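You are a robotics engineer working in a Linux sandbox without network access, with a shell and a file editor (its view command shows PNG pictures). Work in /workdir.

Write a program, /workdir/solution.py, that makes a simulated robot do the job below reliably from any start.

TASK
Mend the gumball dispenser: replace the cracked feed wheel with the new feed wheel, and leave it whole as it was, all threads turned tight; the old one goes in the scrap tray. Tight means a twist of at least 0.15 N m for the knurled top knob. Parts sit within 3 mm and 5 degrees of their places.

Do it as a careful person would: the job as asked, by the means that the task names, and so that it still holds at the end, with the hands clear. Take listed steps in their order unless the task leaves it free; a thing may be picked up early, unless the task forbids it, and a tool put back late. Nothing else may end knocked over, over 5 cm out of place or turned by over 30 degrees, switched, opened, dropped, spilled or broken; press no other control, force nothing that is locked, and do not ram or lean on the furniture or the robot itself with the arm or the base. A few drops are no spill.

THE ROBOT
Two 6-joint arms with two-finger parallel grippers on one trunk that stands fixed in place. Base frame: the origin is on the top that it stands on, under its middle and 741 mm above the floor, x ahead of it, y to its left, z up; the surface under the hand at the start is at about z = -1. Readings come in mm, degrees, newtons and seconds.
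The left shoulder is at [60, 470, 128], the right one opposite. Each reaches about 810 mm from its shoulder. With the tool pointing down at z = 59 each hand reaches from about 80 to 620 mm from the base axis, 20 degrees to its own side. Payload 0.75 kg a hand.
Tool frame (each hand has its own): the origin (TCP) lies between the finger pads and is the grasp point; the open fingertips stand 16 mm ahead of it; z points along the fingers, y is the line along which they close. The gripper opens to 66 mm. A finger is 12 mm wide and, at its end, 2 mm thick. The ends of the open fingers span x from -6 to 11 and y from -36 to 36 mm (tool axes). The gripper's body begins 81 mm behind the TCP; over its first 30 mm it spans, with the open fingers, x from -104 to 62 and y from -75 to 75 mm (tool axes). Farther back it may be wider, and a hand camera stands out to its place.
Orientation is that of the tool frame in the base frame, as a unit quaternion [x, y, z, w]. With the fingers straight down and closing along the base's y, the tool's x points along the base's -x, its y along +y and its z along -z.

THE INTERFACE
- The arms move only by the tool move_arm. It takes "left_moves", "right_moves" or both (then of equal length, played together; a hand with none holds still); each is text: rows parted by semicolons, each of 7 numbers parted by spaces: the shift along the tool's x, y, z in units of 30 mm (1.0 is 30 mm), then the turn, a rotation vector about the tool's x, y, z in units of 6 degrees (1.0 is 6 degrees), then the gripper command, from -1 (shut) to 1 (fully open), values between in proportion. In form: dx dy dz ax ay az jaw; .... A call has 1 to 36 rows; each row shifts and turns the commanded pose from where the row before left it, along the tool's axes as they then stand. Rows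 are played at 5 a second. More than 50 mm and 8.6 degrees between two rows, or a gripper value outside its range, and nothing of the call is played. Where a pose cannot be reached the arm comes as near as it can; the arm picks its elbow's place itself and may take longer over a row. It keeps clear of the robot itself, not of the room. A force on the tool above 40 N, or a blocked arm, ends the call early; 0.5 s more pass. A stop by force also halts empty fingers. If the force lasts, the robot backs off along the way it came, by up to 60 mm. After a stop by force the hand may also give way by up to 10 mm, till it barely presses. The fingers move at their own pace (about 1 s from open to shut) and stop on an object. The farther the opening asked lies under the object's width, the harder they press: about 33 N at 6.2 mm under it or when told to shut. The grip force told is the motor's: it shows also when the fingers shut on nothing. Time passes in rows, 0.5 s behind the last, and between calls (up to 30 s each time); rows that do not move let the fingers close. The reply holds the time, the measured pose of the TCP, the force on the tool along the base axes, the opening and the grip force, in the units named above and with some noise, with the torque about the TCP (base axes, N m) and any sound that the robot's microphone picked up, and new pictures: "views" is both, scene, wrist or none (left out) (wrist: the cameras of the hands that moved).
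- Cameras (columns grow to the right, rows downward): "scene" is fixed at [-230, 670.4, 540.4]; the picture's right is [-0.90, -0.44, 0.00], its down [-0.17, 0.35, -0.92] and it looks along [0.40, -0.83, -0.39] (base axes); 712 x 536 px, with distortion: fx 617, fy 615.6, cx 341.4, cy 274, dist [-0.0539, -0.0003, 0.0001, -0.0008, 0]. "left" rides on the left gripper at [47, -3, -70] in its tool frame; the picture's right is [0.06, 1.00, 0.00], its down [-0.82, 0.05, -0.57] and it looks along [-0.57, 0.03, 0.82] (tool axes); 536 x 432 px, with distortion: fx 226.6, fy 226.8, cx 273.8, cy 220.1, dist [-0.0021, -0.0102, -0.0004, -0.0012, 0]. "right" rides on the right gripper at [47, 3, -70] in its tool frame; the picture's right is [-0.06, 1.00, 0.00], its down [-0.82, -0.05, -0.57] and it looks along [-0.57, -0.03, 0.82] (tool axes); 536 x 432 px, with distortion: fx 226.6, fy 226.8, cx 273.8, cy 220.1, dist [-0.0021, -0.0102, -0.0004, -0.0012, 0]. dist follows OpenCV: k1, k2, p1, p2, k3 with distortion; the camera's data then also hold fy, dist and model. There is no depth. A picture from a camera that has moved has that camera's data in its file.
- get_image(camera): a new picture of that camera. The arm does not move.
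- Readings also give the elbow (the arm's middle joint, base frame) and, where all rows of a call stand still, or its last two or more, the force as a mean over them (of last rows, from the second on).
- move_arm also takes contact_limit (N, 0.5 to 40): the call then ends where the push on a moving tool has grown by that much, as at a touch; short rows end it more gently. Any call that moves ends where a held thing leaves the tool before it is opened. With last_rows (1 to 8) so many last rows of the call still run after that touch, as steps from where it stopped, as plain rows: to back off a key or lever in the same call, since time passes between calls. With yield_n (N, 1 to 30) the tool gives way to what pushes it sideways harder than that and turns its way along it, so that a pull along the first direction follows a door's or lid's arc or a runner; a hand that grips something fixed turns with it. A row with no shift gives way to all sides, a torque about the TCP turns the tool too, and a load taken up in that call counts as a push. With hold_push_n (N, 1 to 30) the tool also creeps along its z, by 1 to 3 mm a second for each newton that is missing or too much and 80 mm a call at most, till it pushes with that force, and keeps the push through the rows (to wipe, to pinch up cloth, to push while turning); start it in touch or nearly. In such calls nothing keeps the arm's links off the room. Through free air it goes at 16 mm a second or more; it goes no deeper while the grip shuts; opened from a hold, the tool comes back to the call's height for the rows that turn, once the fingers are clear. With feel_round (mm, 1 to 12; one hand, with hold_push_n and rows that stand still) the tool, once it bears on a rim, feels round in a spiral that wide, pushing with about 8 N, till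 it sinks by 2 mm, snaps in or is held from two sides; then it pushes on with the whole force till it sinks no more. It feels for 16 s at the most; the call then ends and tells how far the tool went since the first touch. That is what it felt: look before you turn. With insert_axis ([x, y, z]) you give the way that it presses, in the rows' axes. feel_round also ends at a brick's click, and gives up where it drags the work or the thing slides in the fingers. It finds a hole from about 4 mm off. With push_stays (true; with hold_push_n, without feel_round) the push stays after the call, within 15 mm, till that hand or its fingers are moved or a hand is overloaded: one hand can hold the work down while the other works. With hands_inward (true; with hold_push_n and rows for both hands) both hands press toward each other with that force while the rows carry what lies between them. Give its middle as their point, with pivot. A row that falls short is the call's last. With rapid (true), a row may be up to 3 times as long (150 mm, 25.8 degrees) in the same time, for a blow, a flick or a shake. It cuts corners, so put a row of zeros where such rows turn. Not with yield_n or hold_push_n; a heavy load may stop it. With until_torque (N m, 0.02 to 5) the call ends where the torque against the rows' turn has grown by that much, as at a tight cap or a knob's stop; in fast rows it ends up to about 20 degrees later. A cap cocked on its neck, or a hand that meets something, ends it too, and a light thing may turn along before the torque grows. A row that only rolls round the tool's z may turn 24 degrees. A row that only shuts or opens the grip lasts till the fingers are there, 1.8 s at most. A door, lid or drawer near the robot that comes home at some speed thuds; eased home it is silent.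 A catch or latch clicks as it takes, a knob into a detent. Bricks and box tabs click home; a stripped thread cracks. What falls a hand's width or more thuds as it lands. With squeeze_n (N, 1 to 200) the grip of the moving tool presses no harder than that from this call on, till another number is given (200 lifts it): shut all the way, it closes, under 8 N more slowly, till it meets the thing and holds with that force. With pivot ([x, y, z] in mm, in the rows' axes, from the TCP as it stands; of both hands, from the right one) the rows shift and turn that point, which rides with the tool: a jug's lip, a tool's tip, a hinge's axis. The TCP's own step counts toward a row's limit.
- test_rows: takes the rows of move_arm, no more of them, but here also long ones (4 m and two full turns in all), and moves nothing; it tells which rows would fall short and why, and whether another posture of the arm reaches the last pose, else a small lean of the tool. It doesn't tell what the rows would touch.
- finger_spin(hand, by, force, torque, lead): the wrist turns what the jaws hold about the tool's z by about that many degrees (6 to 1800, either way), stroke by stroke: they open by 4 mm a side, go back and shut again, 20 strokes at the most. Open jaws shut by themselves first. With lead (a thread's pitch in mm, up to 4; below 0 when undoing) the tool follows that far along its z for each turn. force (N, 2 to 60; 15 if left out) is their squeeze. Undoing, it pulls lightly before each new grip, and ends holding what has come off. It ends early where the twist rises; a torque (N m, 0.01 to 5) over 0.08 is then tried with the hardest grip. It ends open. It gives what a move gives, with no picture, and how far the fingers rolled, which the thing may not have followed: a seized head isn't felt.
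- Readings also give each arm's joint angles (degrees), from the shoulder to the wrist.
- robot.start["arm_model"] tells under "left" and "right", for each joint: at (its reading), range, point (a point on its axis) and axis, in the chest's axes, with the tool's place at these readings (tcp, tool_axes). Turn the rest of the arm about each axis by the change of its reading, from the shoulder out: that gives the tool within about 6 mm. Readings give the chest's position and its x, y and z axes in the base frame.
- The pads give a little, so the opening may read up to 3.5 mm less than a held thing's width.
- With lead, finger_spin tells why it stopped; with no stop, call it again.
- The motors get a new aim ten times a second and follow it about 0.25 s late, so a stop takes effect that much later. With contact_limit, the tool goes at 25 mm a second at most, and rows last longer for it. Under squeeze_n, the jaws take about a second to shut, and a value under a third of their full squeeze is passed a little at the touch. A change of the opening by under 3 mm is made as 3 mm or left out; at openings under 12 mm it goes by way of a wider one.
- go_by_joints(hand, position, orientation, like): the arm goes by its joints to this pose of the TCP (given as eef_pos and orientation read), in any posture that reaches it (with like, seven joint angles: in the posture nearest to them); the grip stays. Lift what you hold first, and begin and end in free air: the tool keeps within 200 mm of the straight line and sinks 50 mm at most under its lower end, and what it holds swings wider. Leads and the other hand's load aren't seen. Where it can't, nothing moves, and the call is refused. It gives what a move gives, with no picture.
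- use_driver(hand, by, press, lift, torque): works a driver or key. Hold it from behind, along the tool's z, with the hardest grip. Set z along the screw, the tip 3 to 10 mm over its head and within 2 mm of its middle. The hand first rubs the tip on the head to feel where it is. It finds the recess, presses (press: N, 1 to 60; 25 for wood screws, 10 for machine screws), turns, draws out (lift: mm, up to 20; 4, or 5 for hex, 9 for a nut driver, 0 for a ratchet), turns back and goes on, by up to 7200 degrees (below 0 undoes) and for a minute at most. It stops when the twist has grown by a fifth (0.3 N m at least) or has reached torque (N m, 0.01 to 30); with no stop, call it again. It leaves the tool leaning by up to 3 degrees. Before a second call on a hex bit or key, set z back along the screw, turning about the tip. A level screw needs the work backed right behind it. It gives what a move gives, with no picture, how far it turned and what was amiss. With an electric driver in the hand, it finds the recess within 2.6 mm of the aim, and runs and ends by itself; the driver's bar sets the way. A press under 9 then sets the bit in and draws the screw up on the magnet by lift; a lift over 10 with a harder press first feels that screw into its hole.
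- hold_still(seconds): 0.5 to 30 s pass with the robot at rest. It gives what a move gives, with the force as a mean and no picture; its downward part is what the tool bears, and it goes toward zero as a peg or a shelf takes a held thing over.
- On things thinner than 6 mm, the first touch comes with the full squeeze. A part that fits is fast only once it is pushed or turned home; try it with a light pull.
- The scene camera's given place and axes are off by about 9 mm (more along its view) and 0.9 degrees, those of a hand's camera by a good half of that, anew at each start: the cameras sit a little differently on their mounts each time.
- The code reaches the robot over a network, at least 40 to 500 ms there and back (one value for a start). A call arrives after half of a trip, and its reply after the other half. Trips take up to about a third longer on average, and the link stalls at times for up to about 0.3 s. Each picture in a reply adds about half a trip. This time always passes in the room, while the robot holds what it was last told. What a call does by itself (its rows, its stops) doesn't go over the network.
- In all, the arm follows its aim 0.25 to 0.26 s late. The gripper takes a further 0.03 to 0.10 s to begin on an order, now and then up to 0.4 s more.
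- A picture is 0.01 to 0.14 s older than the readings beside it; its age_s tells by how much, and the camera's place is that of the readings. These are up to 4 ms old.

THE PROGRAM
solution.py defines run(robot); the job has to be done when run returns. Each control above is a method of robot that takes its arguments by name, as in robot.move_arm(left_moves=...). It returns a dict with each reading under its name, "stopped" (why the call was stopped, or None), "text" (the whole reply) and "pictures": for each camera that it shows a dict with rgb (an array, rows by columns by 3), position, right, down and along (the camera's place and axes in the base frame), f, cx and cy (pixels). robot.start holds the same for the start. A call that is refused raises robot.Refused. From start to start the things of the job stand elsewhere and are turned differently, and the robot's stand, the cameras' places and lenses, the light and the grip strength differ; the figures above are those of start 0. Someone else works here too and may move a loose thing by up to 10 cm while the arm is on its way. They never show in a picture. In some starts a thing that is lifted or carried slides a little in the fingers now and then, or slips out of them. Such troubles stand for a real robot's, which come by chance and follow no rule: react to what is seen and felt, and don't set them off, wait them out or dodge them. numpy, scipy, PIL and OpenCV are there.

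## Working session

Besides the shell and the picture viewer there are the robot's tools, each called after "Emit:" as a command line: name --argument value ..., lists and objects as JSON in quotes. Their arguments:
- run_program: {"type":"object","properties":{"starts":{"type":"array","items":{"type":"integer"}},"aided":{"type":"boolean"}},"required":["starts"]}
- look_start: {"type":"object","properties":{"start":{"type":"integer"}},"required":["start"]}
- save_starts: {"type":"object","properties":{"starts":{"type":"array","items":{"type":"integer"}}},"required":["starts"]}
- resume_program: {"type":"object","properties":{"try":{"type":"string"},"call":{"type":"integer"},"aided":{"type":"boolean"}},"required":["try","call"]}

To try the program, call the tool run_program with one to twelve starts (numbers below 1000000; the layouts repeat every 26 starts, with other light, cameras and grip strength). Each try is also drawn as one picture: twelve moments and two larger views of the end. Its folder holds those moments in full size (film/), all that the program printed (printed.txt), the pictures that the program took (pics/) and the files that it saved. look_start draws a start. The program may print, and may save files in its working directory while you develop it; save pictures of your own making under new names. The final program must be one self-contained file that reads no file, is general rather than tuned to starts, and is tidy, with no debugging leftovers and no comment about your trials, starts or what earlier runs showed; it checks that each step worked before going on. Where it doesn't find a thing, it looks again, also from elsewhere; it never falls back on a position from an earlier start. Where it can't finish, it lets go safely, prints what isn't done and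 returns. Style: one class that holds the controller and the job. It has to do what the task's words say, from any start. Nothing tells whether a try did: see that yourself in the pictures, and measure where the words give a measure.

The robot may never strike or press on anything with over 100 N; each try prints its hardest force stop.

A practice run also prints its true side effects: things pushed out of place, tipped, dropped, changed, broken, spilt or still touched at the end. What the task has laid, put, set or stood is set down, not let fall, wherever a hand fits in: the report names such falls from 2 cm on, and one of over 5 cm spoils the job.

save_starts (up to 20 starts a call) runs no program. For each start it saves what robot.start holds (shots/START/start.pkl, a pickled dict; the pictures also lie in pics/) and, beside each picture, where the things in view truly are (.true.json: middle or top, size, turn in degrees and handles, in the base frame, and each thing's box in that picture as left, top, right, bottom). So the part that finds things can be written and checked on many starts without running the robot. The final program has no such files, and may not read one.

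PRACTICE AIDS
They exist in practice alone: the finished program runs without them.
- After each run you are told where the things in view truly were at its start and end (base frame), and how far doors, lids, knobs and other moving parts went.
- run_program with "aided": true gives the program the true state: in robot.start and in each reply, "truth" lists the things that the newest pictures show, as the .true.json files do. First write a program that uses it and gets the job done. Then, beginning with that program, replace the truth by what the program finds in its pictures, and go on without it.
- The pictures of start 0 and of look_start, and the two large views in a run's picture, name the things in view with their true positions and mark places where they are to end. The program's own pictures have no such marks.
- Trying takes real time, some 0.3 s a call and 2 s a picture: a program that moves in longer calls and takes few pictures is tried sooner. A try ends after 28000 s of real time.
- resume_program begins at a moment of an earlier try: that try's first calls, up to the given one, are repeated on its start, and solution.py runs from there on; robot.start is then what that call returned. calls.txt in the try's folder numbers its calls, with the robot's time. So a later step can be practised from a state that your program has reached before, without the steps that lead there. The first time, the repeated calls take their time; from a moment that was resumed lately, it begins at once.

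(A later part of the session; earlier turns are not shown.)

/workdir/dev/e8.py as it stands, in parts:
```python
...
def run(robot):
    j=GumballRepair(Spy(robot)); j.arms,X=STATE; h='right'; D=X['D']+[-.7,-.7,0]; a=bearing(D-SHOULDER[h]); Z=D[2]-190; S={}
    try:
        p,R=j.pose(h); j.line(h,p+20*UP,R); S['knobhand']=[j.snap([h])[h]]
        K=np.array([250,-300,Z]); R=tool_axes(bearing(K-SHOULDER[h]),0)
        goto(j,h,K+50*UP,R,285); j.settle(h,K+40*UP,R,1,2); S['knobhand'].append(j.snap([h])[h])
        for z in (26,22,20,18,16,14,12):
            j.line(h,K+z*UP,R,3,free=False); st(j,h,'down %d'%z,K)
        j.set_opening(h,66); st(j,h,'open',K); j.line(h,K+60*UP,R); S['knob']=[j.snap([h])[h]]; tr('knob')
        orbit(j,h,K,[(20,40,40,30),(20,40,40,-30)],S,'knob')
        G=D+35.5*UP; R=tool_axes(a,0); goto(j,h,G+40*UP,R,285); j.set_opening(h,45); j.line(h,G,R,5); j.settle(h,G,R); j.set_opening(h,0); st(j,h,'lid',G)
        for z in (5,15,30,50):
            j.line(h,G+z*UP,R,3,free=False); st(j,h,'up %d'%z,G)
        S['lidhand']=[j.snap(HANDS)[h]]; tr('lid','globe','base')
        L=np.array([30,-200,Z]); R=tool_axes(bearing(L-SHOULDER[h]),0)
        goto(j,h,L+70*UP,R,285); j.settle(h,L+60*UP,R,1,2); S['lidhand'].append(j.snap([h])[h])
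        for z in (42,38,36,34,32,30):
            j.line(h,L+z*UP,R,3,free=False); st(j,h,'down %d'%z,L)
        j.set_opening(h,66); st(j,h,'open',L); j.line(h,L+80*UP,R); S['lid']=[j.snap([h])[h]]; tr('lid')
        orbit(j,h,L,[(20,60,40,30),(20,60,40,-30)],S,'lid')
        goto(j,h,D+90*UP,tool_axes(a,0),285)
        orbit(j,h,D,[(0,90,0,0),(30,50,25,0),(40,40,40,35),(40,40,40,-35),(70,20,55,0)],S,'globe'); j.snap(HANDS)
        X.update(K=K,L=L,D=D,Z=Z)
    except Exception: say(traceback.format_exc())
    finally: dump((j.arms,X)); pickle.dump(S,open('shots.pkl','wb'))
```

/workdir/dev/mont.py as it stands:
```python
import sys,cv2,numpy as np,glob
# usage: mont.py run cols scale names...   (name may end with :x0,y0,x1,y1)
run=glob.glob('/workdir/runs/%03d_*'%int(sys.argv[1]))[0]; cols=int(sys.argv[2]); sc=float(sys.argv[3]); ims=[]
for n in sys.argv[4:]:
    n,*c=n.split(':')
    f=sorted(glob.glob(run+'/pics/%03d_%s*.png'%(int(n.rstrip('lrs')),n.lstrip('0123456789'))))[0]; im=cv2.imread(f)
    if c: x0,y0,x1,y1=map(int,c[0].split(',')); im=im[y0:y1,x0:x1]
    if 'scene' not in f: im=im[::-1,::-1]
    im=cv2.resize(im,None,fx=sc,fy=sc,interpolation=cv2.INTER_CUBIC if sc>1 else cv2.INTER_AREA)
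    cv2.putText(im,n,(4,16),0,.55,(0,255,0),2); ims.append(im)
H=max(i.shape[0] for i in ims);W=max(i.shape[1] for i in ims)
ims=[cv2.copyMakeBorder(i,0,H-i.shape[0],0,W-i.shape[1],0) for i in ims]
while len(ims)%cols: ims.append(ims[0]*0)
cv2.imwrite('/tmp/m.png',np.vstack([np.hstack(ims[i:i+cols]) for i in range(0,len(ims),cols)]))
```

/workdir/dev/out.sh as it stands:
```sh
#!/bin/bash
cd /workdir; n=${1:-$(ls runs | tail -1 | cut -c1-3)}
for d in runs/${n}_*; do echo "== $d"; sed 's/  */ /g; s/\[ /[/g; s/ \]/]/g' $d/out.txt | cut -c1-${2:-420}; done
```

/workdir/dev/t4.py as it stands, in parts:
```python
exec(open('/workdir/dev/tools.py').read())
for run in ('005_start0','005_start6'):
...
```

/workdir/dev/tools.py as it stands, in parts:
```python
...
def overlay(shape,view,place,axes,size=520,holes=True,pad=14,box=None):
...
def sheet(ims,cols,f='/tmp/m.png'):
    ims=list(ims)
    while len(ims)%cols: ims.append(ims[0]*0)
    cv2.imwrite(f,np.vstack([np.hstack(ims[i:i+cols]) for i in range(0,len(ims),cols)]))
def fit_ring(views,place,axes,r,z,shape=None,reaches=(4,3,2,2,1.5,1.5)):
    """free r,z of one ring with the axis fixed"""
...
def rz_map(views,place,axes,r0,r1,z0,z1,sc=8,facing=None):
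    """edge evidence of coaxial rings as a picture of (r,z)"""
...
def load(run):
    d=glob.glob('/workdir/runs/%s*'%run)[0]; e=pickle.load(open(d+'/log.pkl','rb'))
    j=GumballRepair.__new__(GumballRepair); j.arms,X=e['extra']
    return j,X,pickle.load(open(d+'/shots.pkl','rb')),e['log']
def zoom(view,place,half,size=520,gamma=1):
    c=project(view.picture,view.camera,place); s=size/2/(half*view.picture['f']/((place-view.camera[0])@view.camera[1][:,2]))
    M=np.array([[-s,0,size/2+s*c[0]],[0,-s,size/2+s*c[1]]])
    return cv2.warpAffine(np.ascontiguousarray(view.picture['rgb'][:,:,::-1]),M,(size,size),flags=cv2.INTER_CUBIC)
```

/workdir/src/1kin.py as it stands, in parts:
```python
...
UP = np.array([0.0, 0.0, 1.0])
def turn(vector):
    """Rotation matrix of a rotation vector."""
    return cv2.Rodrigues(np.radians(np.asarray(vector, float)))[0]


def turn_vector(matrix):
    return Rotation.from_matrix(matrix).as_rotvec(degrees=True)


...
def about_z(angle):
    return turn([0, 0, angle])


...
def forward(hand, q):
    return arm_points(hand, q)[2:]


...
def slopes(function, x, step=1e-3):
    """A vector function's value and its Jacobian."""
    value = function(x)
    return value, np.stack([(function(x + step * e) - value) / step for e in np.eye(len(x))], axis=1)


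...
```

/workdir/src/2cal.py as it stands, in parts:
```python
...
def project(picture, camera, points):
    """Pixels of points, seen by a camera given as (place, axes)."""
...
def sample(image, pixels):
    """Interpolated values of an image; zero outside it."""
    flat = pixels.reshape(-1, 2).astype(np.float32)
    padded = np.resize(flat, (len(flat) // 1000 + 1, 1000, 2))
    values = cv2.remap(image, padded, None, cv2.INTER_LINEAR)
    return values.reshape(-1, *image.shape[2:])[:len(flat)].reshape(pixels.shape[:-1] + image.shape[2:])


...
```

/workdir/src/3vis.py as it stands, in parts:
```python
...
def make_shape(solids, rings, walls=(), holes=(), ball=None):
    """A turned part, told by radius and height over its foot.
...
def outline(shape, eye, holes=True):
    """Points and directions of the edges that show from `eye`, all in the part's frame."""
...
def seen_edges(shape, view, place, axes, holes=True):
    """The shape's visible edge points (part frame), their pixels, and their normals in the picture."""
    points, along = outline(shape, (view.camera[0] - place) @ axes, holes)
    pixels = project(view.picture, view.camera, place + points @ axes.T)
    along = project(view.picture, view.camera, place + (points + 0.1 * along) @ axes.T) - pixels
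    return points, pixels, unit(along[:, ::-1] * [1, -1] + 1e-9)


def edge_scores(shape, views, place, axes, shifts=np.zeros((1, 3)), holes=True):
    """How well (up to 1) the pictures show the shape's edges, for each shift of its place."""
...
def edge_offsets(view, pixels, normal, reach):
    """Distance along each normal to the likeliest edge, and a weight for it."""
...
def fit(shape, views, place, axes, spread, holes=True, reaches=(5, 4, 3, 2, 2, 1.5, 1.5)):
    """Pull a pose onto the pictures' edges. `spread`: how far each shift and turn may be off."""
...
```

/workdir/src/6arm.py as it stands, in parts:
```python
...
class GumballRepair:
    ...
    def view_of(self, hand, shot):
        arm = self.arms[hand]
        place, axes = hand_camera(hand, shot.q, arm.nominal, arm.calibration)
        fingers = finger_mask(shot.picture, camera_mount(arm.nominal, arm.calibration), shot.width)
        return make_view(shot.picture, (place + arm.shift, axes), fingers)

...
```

```bash
cd /workdir && dev/out.sh; ls runs/012*/pics | grep png | tr '\n' ' '; tail -1 runs/012*/calls.txt
```

```text
== runs/012_start0
[28] grip t 530.30 [-2.24 0.72 0.95] roll -2.33 F [3.5, 0.3, 8.0] T [-0.17, 0.03, -0.12] w 28.90 33.70
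[29] truth ('base', [159.0, -13.0, 113.0], -112.0, 0) ('plate', [160.0, -14.0, 104.0], -112.0, 0)
[30] up 25 t 533.20 [-4.16 2.18 14.26] roll -1.53 F [2.9, -5.4, -8.1] T [-0.31, -0.13, -0.03] w 28.90 32.80
[31] truth ('base', [157.0, -13.0, 113.0], -113.0, 0) ('plate', [158.0, -12.0, 117.0], -112.0, 0)
[32] up 160 t 541.30 [-8.89 -3.34 149.31] roll -0.43 F [0.0, -0.2, -5.4] T [-0.22, -0.03, -0.04] w 28.90 32.80
[33] truth ('base', [158.0, -13.0, 113.0], -113.0, 0) ('plate', [153.0, -18.0, 252.0], -113.0, 1)
[33] [-57.43 11.93 130.98 82.59 22.66 -111.5]
[37] truth ('plate', [350.0, 170.0, 46.0], -58.0, 2)
[38] down 8 t 555.70 [-0.12 1.3 8.37] roll -108.13 F [0.8, -1.2, 2.3] T [0.1, -0.12, 0.17] w 28.50 33.40
[39] down 4 t 556.60 [0.03 0.37 3.46] roll -110.43 F [0.2, -1.8, 3.1] T [0.06, -0.11, 0.17] w 28.50 33.20
[40] down 2 t 557.40 [0.05 0.49 2.13] roll -111.53 F [-0.1, -1.0, 1.5] T [0.11, -0.09, 0.18] w 28.50 33.00
[41] down 0 t 558.10 [0.46 0.09 1.96] roll -112.23 F [0.6, -1.7, 4.2] T [0.2, -0.03, 0.19] w 28.50 33.00
[42] down -2 t 559.10 [0.67 -0.3 0.61] roll -112.13 F [-0.9, -0.8, 7.5] T [0.11, -0.28, 0.19] w 28.50 32.40
[43] open t 561.10 [0.61 -0.25 0.68] roll -111.53 F [-0.6, -0.2, 0.3] T [0.09, -0.16, 0.1] w 59.60 0.10
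[45] truth ('plate', [355.0, 184.0, 8.0], -59.0, 0)
[74] grip t 605.70 [-0.7 -0.64 0.02] roll -2.53 F [-0.5, 6.8, 1.1] T [-0.28, 0.02, 0.0] w 18.50 33.10
[75] truth ('base', [158.0, -13.0, 113.0], -113.0, 0) ('cracked', [161.0, -14.0, 102.0], -113.0, 0)
[76] up 25 t 608.50 [-2.05 -1.22 19.93] roll -1.53 F [-0.1, -0.1, -5.8] T [-0.23, -0.09, -0.02] w 18.50 32.90
[77] truth ('base', [158.0, -13.0, 113.0], -113.0, 0) ('cracked', [159.0, -14.0, 121.0], -113.0, 0)
[78] up 160 t 616.70 [-2.13 -1.89 155.73] roll -0.73 F [-0.4, 0.0, -5.7] T [-0.17, -0.1, -0.01] w 18.50 33.20
[79] truth ('base', [158.0, -13.0, 113.0], -113.0, 0) ('cracked', [159.0, -14.0, 257.0], -113.0, 0)
[79] [-80.55 -3.44 149.58 86.08 25.47 -120.14]
[84] truth ('cracked', [200.0, 183.0, 55.0], -74.0, 0)
[85] down 8 t 630.90 [0.1 -0.04 9.03] roll -114.63 F [-1.4, -2.9, 2.5] T [0.07, -0.11, 0.17] w 18.50 33.00
[86] down 4 t 631.90 [0.2 -0.89 4.58] roll -117.63 F [-0.5, -1.2, 4.1] T [0.02, -0.14, 0.18] w 18.50 32.80
[87] down 2 t 632.60 [0.13 -0.47 2.4] roll -119.13 F [-0.7, -1.5, 2.5] T [0.05, -0.16, 0.16] w 18.50 33.00
[88] down 0 t 633.50 [0.08 -0.56 0.86] roll -120.33 F [-0.5, 0.8, 6.0] T [0.1, -0.04, 0.12] w 18.50 33.00
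[89] down -2 t 634.20 [0.39 -1.38 0.33] roll -121.63 F [-0.1, 0.5, 7.0] T [0.12, -0.02, 0.05] w 18.50 33.20
[90] open t 636.60 [0.1 -2.17 0.79] roll -121.73 F [1.6, 1.0, 1.5] T [-0.03, 0.22, -0.11] w 60.30 0.00
[92] truth ('cracked', [202.0, 182.0, 18.0], -73.0, 0)
308_left.png 308_right.png 312_left.png 312_right.png 318_left.png 320_left.png 323_left.png 325_left.png 337_left.png 339_left.png 339_right.png 341_left.png 344_left.png 348_left.png 356_left.png 358_left.png 360_left.png 363_left.png 368_left.png 370_left.png 372_left.png 374_left.png 376_left.png 386_left.png 388_left.png 388_right.png 390_left.png 392_left.png 397_left.png 406_left.png 408_left.png 410_left.png 412_left.png 417_left.png 419_left.png 421_left.png 423_left.png 425_left.png 372 666.7 s move_arm
```

```bash
cd /workdir && python3 dev/mont.py 12 4 0.8 337l 339r 344l 348l 356l 360l 370l 386l 388r 392l 406l 417l
```

```text
(no output)
```

View /tmp/m.png

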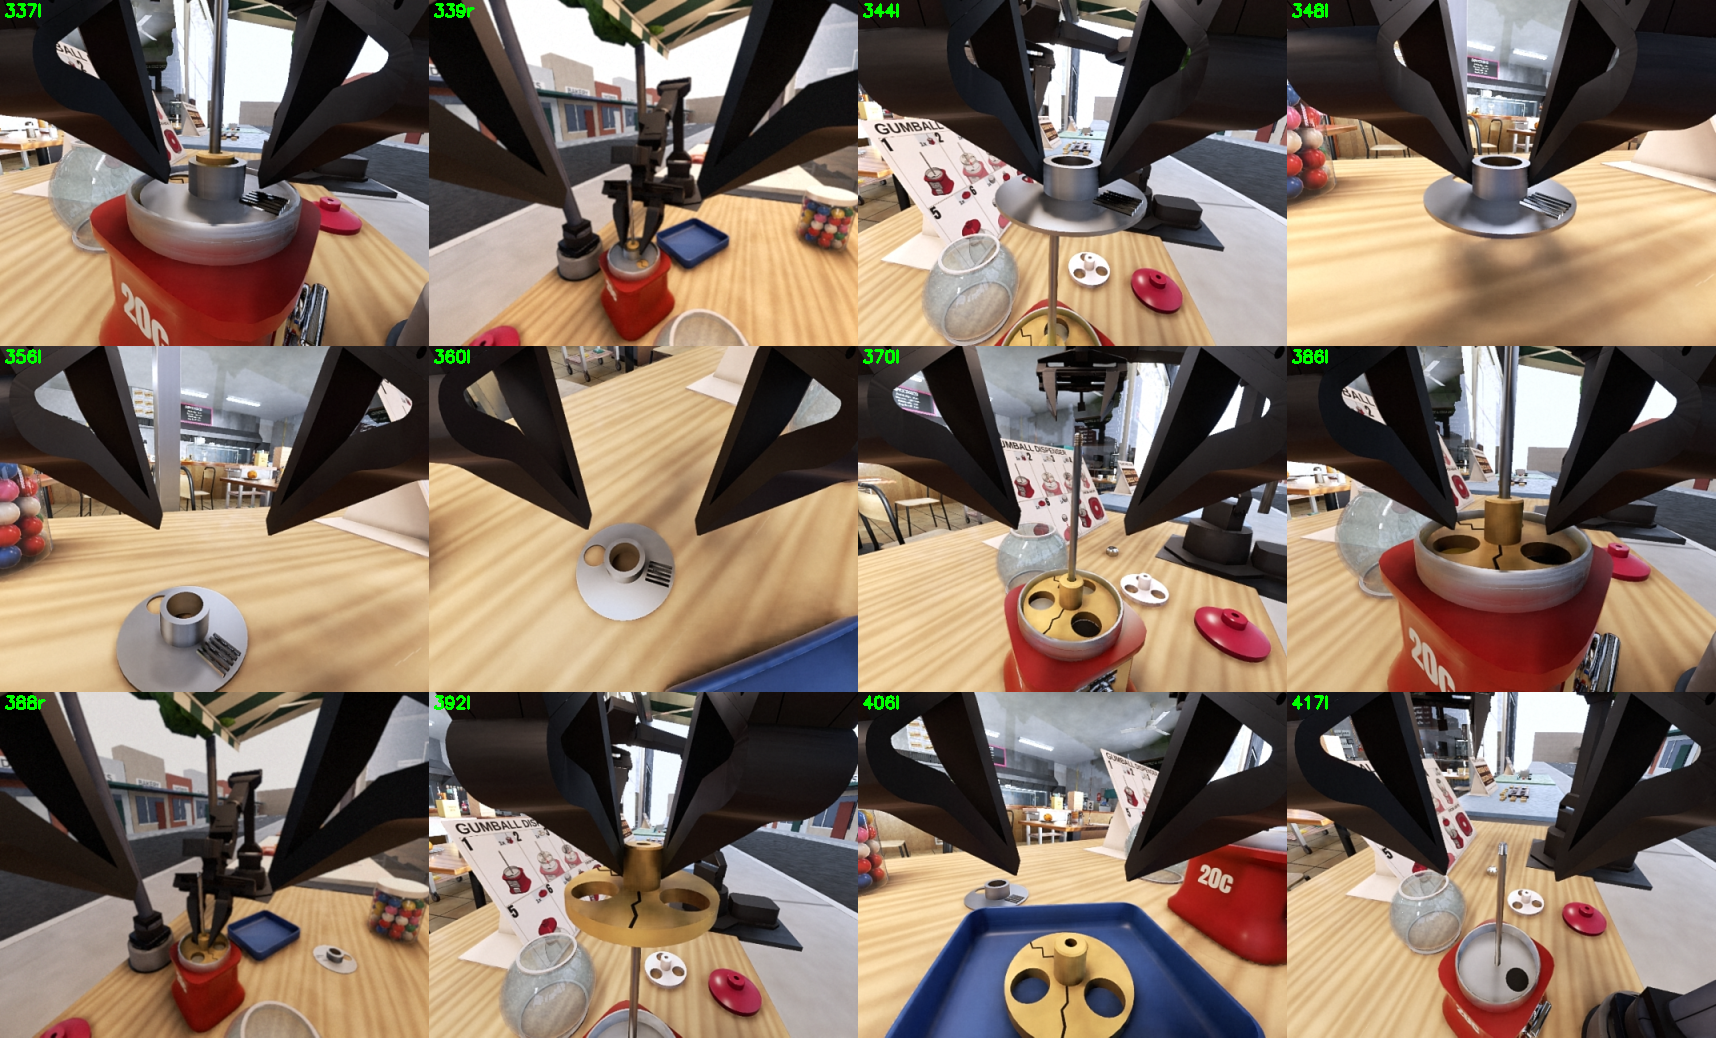

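```bash
cd /workdir && python3 - <<'E'
exec(open('dev/tools.py').read())
j,X,S,L=load('012')
v=j.view_of('left',S['side']['left']); p,R=forward('right',S['side']['right'].q+j.arms['right'].calibration[:6]); p=p+j.arms['right'].shift
x,z=np.meshgrid(np.arange(-130,130,.33),np.arange(-260,30,.33))
im=sample(np.ascontiguousarray(v.picture['rgb'][:,:,::-1]),project(v.picture,v.camera,p+x[...,None]*R[:,0]+z[...,None]*R[:,2]))
im=(255*(im/255)**.55).astype(np.uint8)
for k in range(-120,130,20): c=int((k+130)/.33); im[::5,c]=(0,0,255); cv2.putText(im,str(k),(c+2,12),0,.4,(0,0,255))
for k in range(-240,30,20): c=int((k+260)/.33); im[c,::5]=(0,0,255); cv2.putText(im,str(k),(0,c-2),0,.4,(0,0,255))
print((v.camera[0]-p)@R)
cv2.imwrite('/tmp/m.png',im)
E
```

```text
[  2.4  349.24 -74.35]
```

View /tmp/m.png

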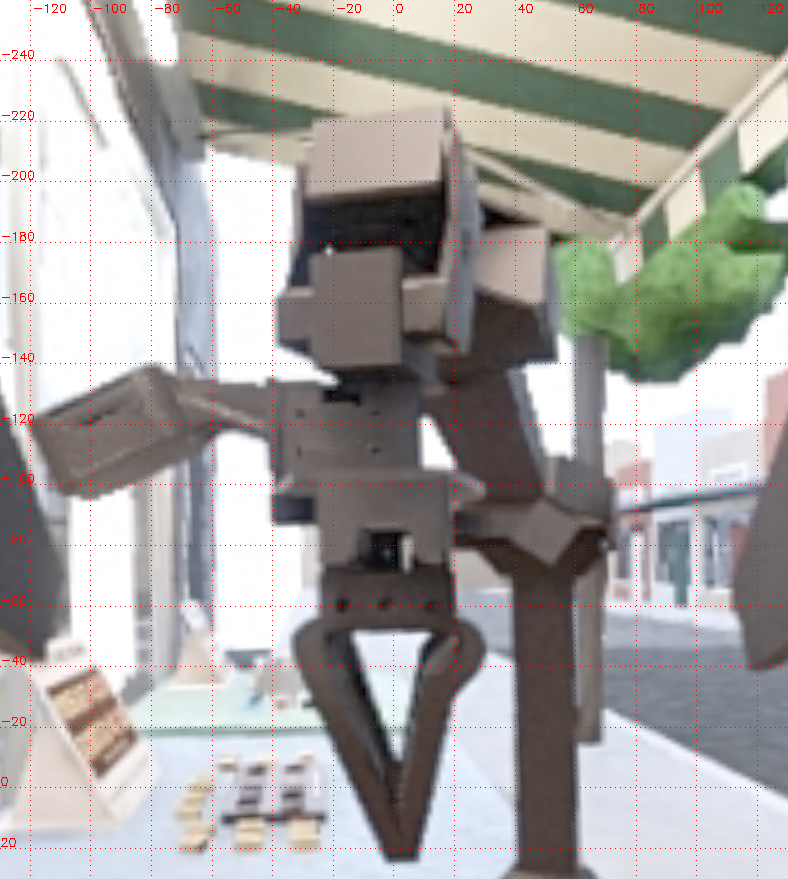

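```bash
cd /workdir && cat > dev/t5.py <<'E'
exec(open('dev/tools.py').read())
j,X,S,L=load('012'); h='left'; I=np.eye(3); V=lambda k:[j.view_of(h,s) for s in S[k]]
box=lambda r0,r1,z0,z1:[(r0,z0),(r1,z0),(r1,z1),(r0,z1)]
well=make_shape([box(0,43,60,88),box(41,43,88,102),box(0,3,88,228)],[(41,102),(43,102),(43,88),(41,88)],[(3,92,160),(3,160,216)])
W=V('aftercracked'); B=np.array([160.3,-14,-1.]); p,R=fit(well,W,B,I,[5,5,.01,0,0,0]); print('well',p)
for r,z in ((41,102),(43,102),(43,88),(41,88)): print((r,z),fit_ring(W,p,I,r,z,well,(2,2,1.5,1.5,1.5)))
ims=[overlay(well,W[i],p,I,600) for i in (0,1,4)]
a=rz_map(W,p,I,30,60,75,115,15); b=rz_map(W,p,I,0,10,200,240,15)
ims.append(np.hstack([a,b]))
ims+= [zoom(W[i],p+222*UP,15,600) for i in (0,2)]
sheet(ims,3)
E
python3 dev/t5.py
```

```text
well [159.89 -13.73  -1.  ]
(41, 102) [ 40.98 101.84]
(43, 102) [ 42.5  102.35]
(43, 88) [43.39 88.62]
(41, 88) [41.02 87.38]
```

View /tmp/m.png

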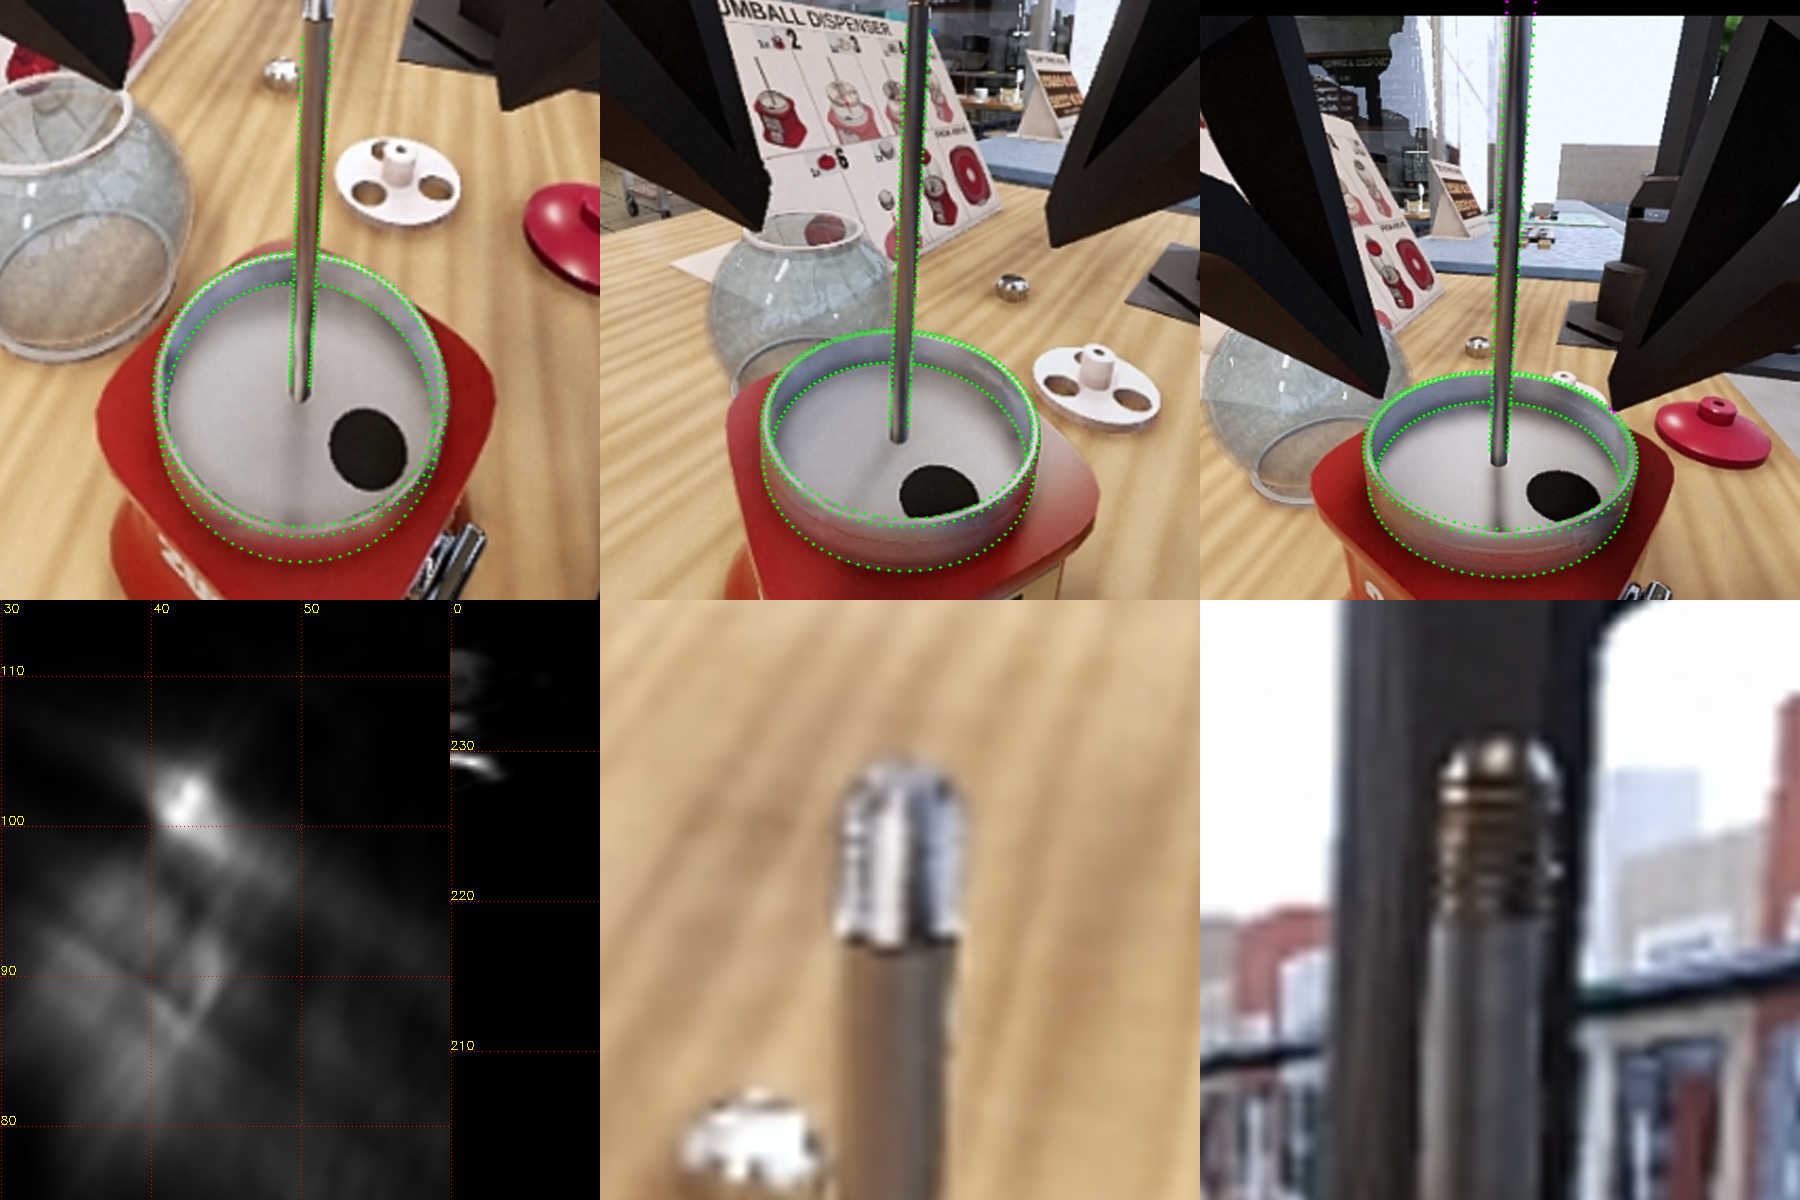

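```bash
cd /workdir && cat >> dev/tools.py <<'E'
def fit_params(make,x0,groups,reaches=(4,3,2,2,1.5,1.5),prior=1.5):
    """groups: [views,place,axes,spread]; make(x)->shape (same point count needs small steps)"""
    x=np.array(x0,float)
    for reach in reaches:
        A=[];b=[]; n=len(x); m=n+6*len(groups)
        for gi,g in enumerate(groups):
            for v in g[0]:
                sh=make(x); eye=(v.camera[0]-g[1])@g[2]; pts,px,nr=seen_edges(sh,v,g[1],g[2]); o,w=edge_offsets(v,px,nr,reach); w=w/(1+(o/(.5*reach))**2)
                J=np.zeros((len(pts),m))
                from scipy.spatial import cKDTree
                for k in range(n):
                    s2=make(x+1e-3*np.eye(n)[k]); s2.section=s2.section&False; p2=outline(s2,eye)[0]; d,i=cKDTree(p2).query(pts)
                    J[:,k]=((project(v.picture,v.camera,g[1]+p2[i]@g[2].T)-px)*nr).sum(1)/1e-3*(d<.01)
                J[:,n+6*gi:n+6*gi+6]=slopes(lambda c:(project(v.picture,v.camera,g[1]+c[:3]+pts@(turn(c[3:])@g[2]).T)*nr).sum(1),np.zeros(6))[1]
                A.append(J*w[:,None]); b.append(o*w)
        sp=np.r_[np.full(n,prior),np.maximum(np.concatenate([g[3] for g in groups]),1e-4)]
        A.append(np.diag(1/sp)); b.append(np.r_[(x0-x)/prior,np.zeros(m-n)])
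        d=np.linalg.lstsq(np.vstack(A),np.concatenate(b),rcond=None)[0]; x+=d[:n]
        for gi,g in enumerate(groups): c=d[n+6*gi:][:6]; g[1]=g[1]+c[:3]; g[2]=turn(c[3:])@g[2]
    return x
box=lambda r0,r1,z0,z1:[(r0,z0),(r1,z0),(r1,z1),(r0,z1)]
E
cat > dev/t6.py <<'E'
exec(open('dev/tools.py').read())
j,X,S,L=load('012'); h='left'; I=np.eye(3); V=lambda k:[j.view_of(h,s) for s in S[k]]
def wheel(x):
    R,t,hub,H,bore,far,pr=x
    return make_shape([box(0,R,0,t),box(0,hub,0,H)],[(R,0),(R,t),(hub,t),(hub,H),(bore,H)],[(hub,t,H)],[(far,a,pr,t) for a in (0,120,240)])
def plate(x):
    R,t,c,H,bore,far,pr=x
    return make_shape([box(0,R,0,t),box(0,c,0,H)],[(R,0),(R,t),(c,t),(c,H),(bore,H)],[(c,t,H)],[(far,180,pr,t)])
F=[5,5,5,0,0,5]; A=[5]*6
G=[[V('crackedtable'),np.array([202,182,3.]),about_z(-73),F],[V('crackedhand')[2:3],np.array([159,-14,242.]),about_z(-113),A],[V('crackedhand')[3:],np.array([200,183,40.]),about_z(-74),A]]
x0=[39,8,10,30,4,25,11]
for g in G: g[1],g[2]=fit(wheel(x0),g[0],g[1],g[2],g[3],reaches=(8,6,5,4,3,2))
x=fit_params(wheel,x0,G,(2,2,2,1.5,1.5,1.5)); print(x,[(g[1],turn_vector(g[2])) for g in G])
ims=[overlay(wheel(x),g[0][i],g[1],g[2],450) for g,i in ((G[0],0),(G[0],1),(G[0],2),(G[1],0))]
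G=[[V('platetable'),np.array([355,184,-1.]),about_z(-59),F],[V('platehand')[2:3],np.array([153,-18,243.]),about_z(-113),A],[V('platehand')[3:],np.array([350,170,37.]),about_z(-58),A]]
x0=[39,2,15,18,11.5,28,8]
for g in G: g[1],g[2]=fit(plate(x0),g[0],g[1],g[2],g[3],reaches=(8,6,5,4,3,2))
x=fit_params(plate,x0,G,(3,2,2,1.5,1.5,1.5)); print(x,[(g[1],turn_vector(g[2])) for g in G])
ims+=[overlay(plate(x),g[0][i],g[1],g[2],450) for g,i in ((G[0],0),(G[0],2),(G[1],0),(G[2],0))]
j,X,S,L=load('011'); h='right'
def globe(x):
    a,b,H,c,d,r,z=x
    return make_shape([],[(a,H),(b,H),(c,0),(d,0)],ball=(r,z,22,88))
G=[[V('globe')+V('plate'),np.array([298,-91,-1.]),I,[5,5,.3,0,0,0]],[V('globehand')[3:4],np.array([162,-13,246.]),I,[5,5,1,2,2,0]]]
x0=[32.5,36,108,45,49,61,52]
for g in G: g[1],g[2]=fit(globe(x0),g[0],g[1],g[2],g[3],reaches=(5,4,3,2))
x=fit_params(globe,x0,G,(3,2,2,1.5,1.5,1.5)); print(x,[(g[1],turn_vector(g[2])) for g in G])
ims+=[overlay(globe(x),g[0][i],g[1],g[2],450) for g,i in ((G[0],0),(G[0],1),(G[0],4),(G[1],0))]
sheet(ims,4)
E
python3 dev/t6.py
```

```text
[38.66  6.97  9.89 28.9   3.81 24.48 10.95] [(array([201.93, 182.2 ,   4.99]), array([ -0.  ,   0.  , -76.74])), (array([158.87, -13.63, 244.24]), array([  -0.24,    0.16, -116.82])), (array([200.15, 183.96,  42.12]), array([ -0.46,   0.1 , -77.59]))]
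[38.72  2.11 14.91 17.99 11.16 27.87  7.68] [(array([355.24, 184.09,  -0.8 ]), array([  0.  ,   0.  , -58.01])), (array([152.45, -17.19, 243.71]), array([  -0.24,    0.77, -109.29])), (array([350.27, 170.07,  37.66]), array([ -0.06,  -1.38, -55.23]))]
[ 32.8   36.32 108.07  44.8   48.7   60.92  52.17] [(array([298.46, -91.22,  -1.19]), array([ 0., -0., -0.])), (array([161.78, -12.45, 246.62]), array([ 0.03,  0.11, -0.  ]))]
```

View /tmp/m.png

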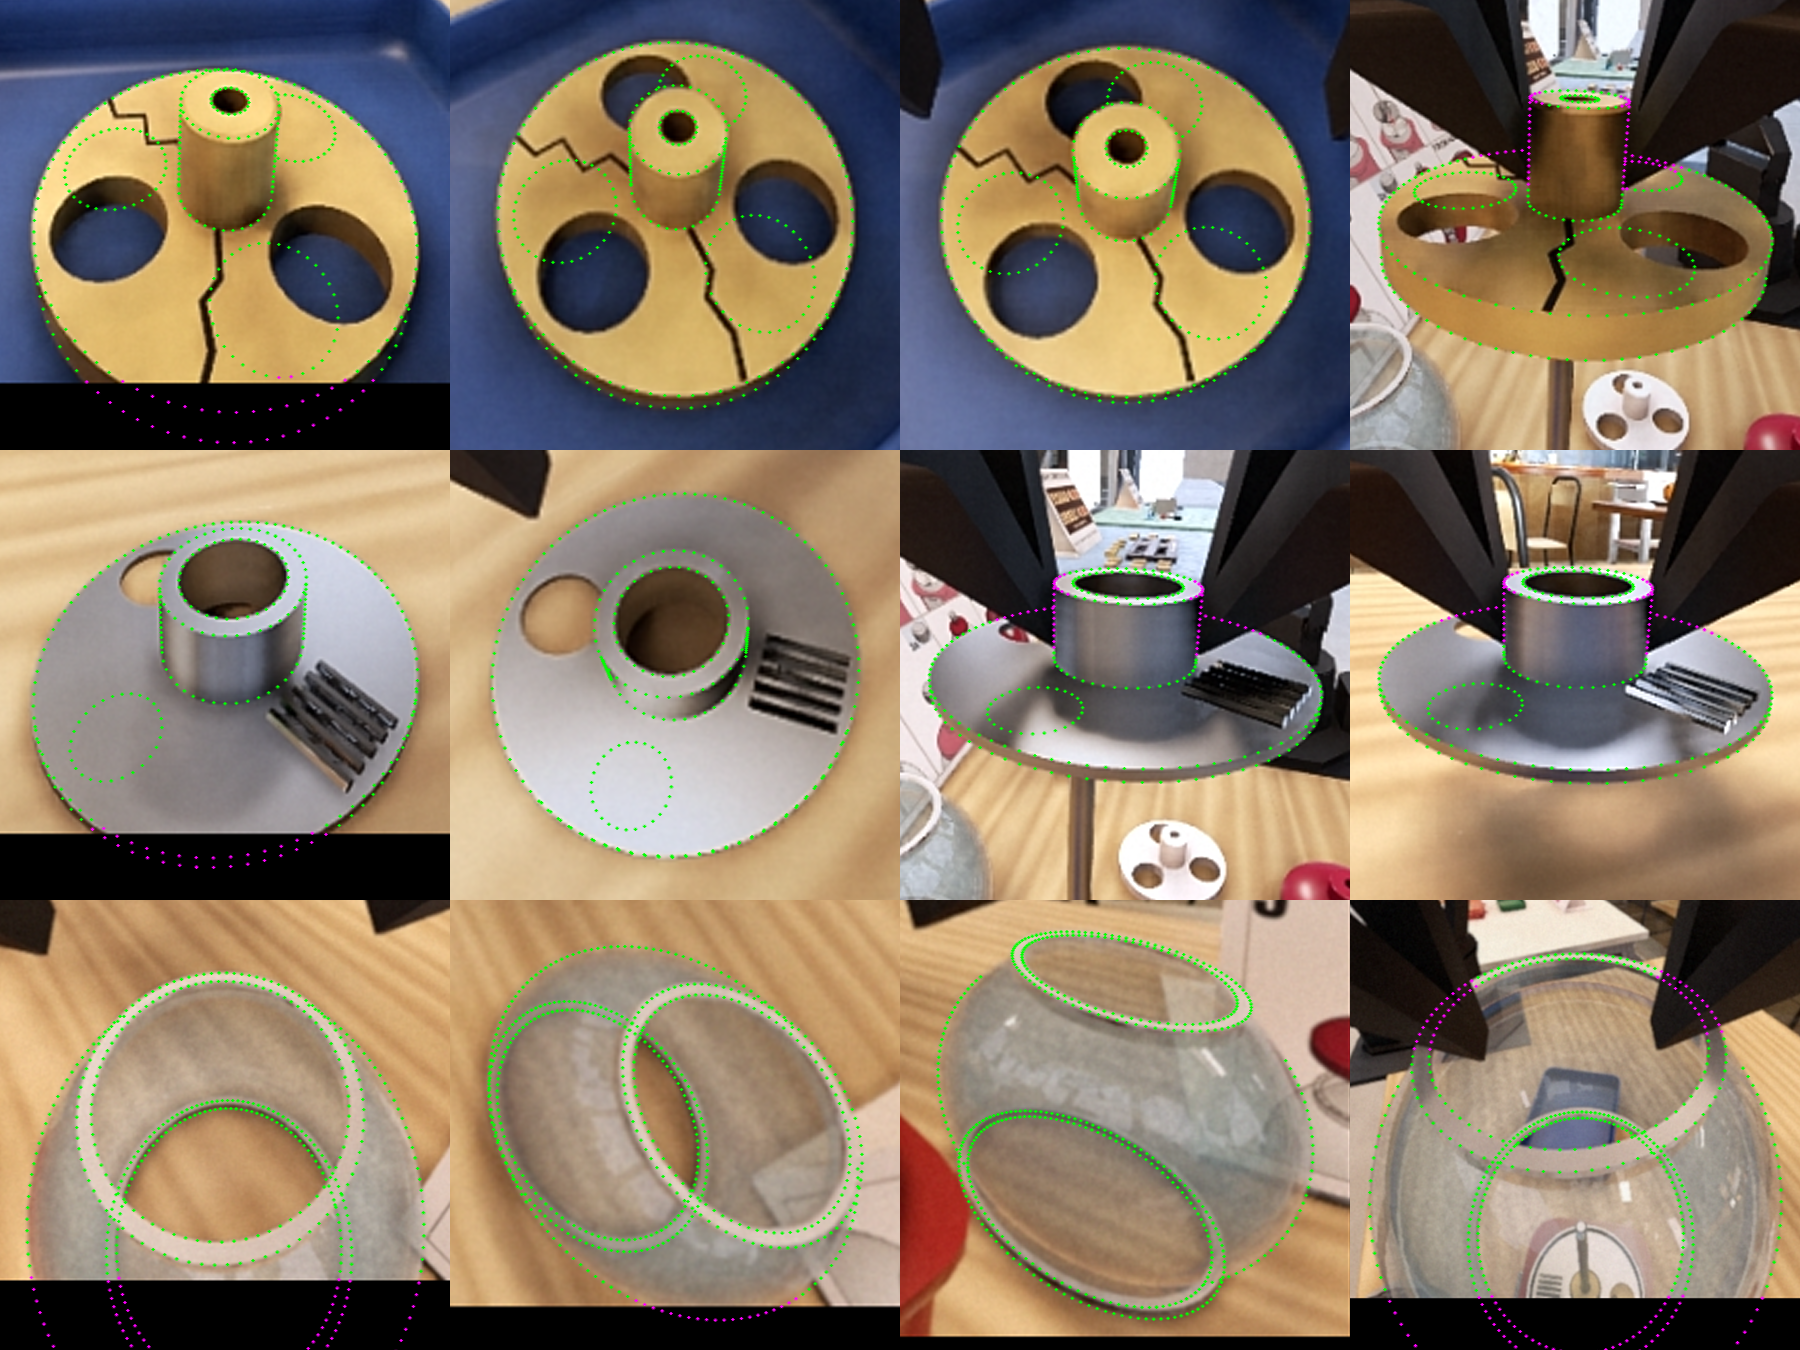

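```bash
cd /workdir && cat > dev/t7.py <<'E'
exec(open('dev/tools.py').read())
j,X,S,L=load('012'); h='left'; I=np.eye(3); V=lambda k:[j.view_of(h,s) for s in S[k]]
def wheel(x):
    R,t,hub,H,bore,far,pr=x
    return make_shape([box(0,R,1,t),box(0,hub,0,H)],[(R,1),(R,t),(hub,t),(hub,H),(bore,H)],[(hub,t,H)],[(far,a,pr,t) for a in (0,120,240)])
def plate(x):
    R,t,c,H,bore,far,pr=x
    return make_shape([box(0,R,0,t),box(0,c,0,H)],[(R,0),(R,t),(c,t),(c,H),(bore,H)],[(c,t,H)],[(far,180,pr,t)])
def go(make,x0,G,pick,r=(8,6,5,4,3,2)):
    for g in G: g[1],g[2]=fit(make(x0),g[0],g[1],g[2],g[3],reaches=r)
    x=fit_params(make,x0,G,(4,3,2,2,1.5,1.5,1.5)); print(make.__name__,x,*[(g[1],turn_vector(g[2]),edge_scores(make(x),*g[:3])) for g in G],sep='\n   ')
    return [overlay(make(x),G[k][0][i],G[k][1],G[k][2],420) for k,i in pick]
F=[5,5,5,0,0,5]; A=[5]*6
ims=go(wheel,[39,8,10,30,4,25,11],[[V('crackedtable'),np.array([202,182,3.]),about_z(-163),F],[V('crackedhand')[2:3],np.array([159,-14,242.]),about_z(-203),A],[V('crackedhand')[3:],np.array([200,183,40.]),about_z(-164),A]],[(0,1)])
ims+=go(plate,[39,2,15,18,11.5,27,9],[[V('platetable'),np.array([355,184,-1.]),about_z(-149),F],[V('platehand')[2:3],np.array([153,-18,243.]),about_z(-203),A],[V('platehand')[3:],np.array([350,170,37.]),about_z(-148),A]],[(0,2)])
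def well(x):
    a,b,za,zb,c,zc,rod,far,pr=x
    return make_shape([box(0,43,60,88),box(41,43,88,102),box(0,3,88,228)],[(a,za),(b,zb),(41,88),(c,zc)],[(rod,120,170),(rod,170,216)],[(far,0,pr,88.2)])
ims+=go(well,[41,42.5,102,102,43,88,3,24.5,11.5],[[V('aftercracked'),np.array([159.9,-13.7,-1.]),about_z(-203),[5,5,.2,0,0,5]]],[(0,0)])
j,X,S,L=load('010'); h='right'
def lid(x):
    R,t,n,z0,H,bore=x
    return make_shape([[(0,0),(R,0),(R,t),(28,14),(n,z0),(n,H),(0,H)]],[(R,0),(R,t),(n,z0),(n,H),(bore,H)],[(n,z0,H)])
ims+=go(lid,[40.4,8,13,18,30,4],[[V('lid')[:2],np.array([30,-199,-1.]),I,F],[V('lidhand')[:1],np.array([163,-11,243.]),I,A],[V('lidhand')[1:],np.array([30,-199,24.]),I,A]],[(0,0),(0,1),(1,0),(2,0)])
def knob(x):
    R,a,b,r,H=x
    return make_shape([[(0,0),(12,0),(R,a),(R,b),(r,H),(0,H)]],[(R,a),(R,b),(r,H)],[(R,a,b)])
g=[]
for s in S['knobhand']:
    p,R=forward(h,s.q+j.arms[h].calibration[:6]); g.append([[j.view_of(h,s)],p+j.arms[h].shift-20.5*UP,I,[5,5,5,.1,.1,0]]); print(p+j.arms[h].shift)
ims+=go(knob,[14,2,14,11,17.7],[[V('knob')[:2],np.array([251,-300,-1.]),I,[5,5,.3,0,0,0]]]+g,[(0,0),(0,1),(1,0),(2,0)])
sheet(ims,4)
E
python3 dev/t7.py
```

```text
wheel
   [38.66  8.03  9.9  29.92  3.81 24.38 11.44]
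   (array([201.94, 182.2 ,   3.99]), array([  -0.  ,   -0.  , -163.31]), array([0.87]))
   (array([158.85, -13.69, 243.21]), array([  0.27,   0.07, 156.46]), array([0.74]))
   (array([200.2 , 183.91,  41.08]), array([  -0.45,   -0.41, -164.18]), array([0.79]))
plate
   [38.72  2.11 14.91 18.   11.17 26.4   9.47]
   (array([355.24, 184.09,  -0.82]), array([  -0.  ,    0.  , -148.92]), array([0.79]))
   (array([152.45, -17.19, 243.7 ]), array([  0.92,  -0.43, 156.18]), array([0.79]))
   (array([350.29, 170.06,  37.66]), array([   1.25,   -1.3 , -147.99]), array([0.86]))
well
   [ 40.98  42.49 102.24 102.77  43.4   89.07   2.98  25.    11.68]
   (array([159.88, -13.72,  -1.41]), array([  0.  ,   0.  , 158.13]), array([0.8]))
lid
   [40.92  8.39 13.23 18.62 30.4   4.23]
   (array([  29.32, -197.25,   -3.88]), array([ 0., -0.,  0.]), array([0.78]))
   (array([162.5 , -10.67, 242.22]), array([-0.86,  0.57,  0.  ]), array([0.78]))
   (array([  29.51, -199.18,   20.62]), array([-1.74,  0.14,  0.  ]), array([0.77]))
[161.77 -11.93 289.84]
[ 250.07 -299.81   37.36]
knob
   [13.94  2.03 13.91 11.06 17.61]
   (array([ 250.52, -299.73,   -1.81]), array([ 0., -0.,  0.]), array([0.58]))
   (array([161.84, -11.88, 268.85]), array([ 0.03, -0.03,  0.  ]), array([0.66]))
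   (array([ 250.19, -299.6 ,   15.97]), array([ 0.04,  0.  , -0.  ]), array([0.63]))
```

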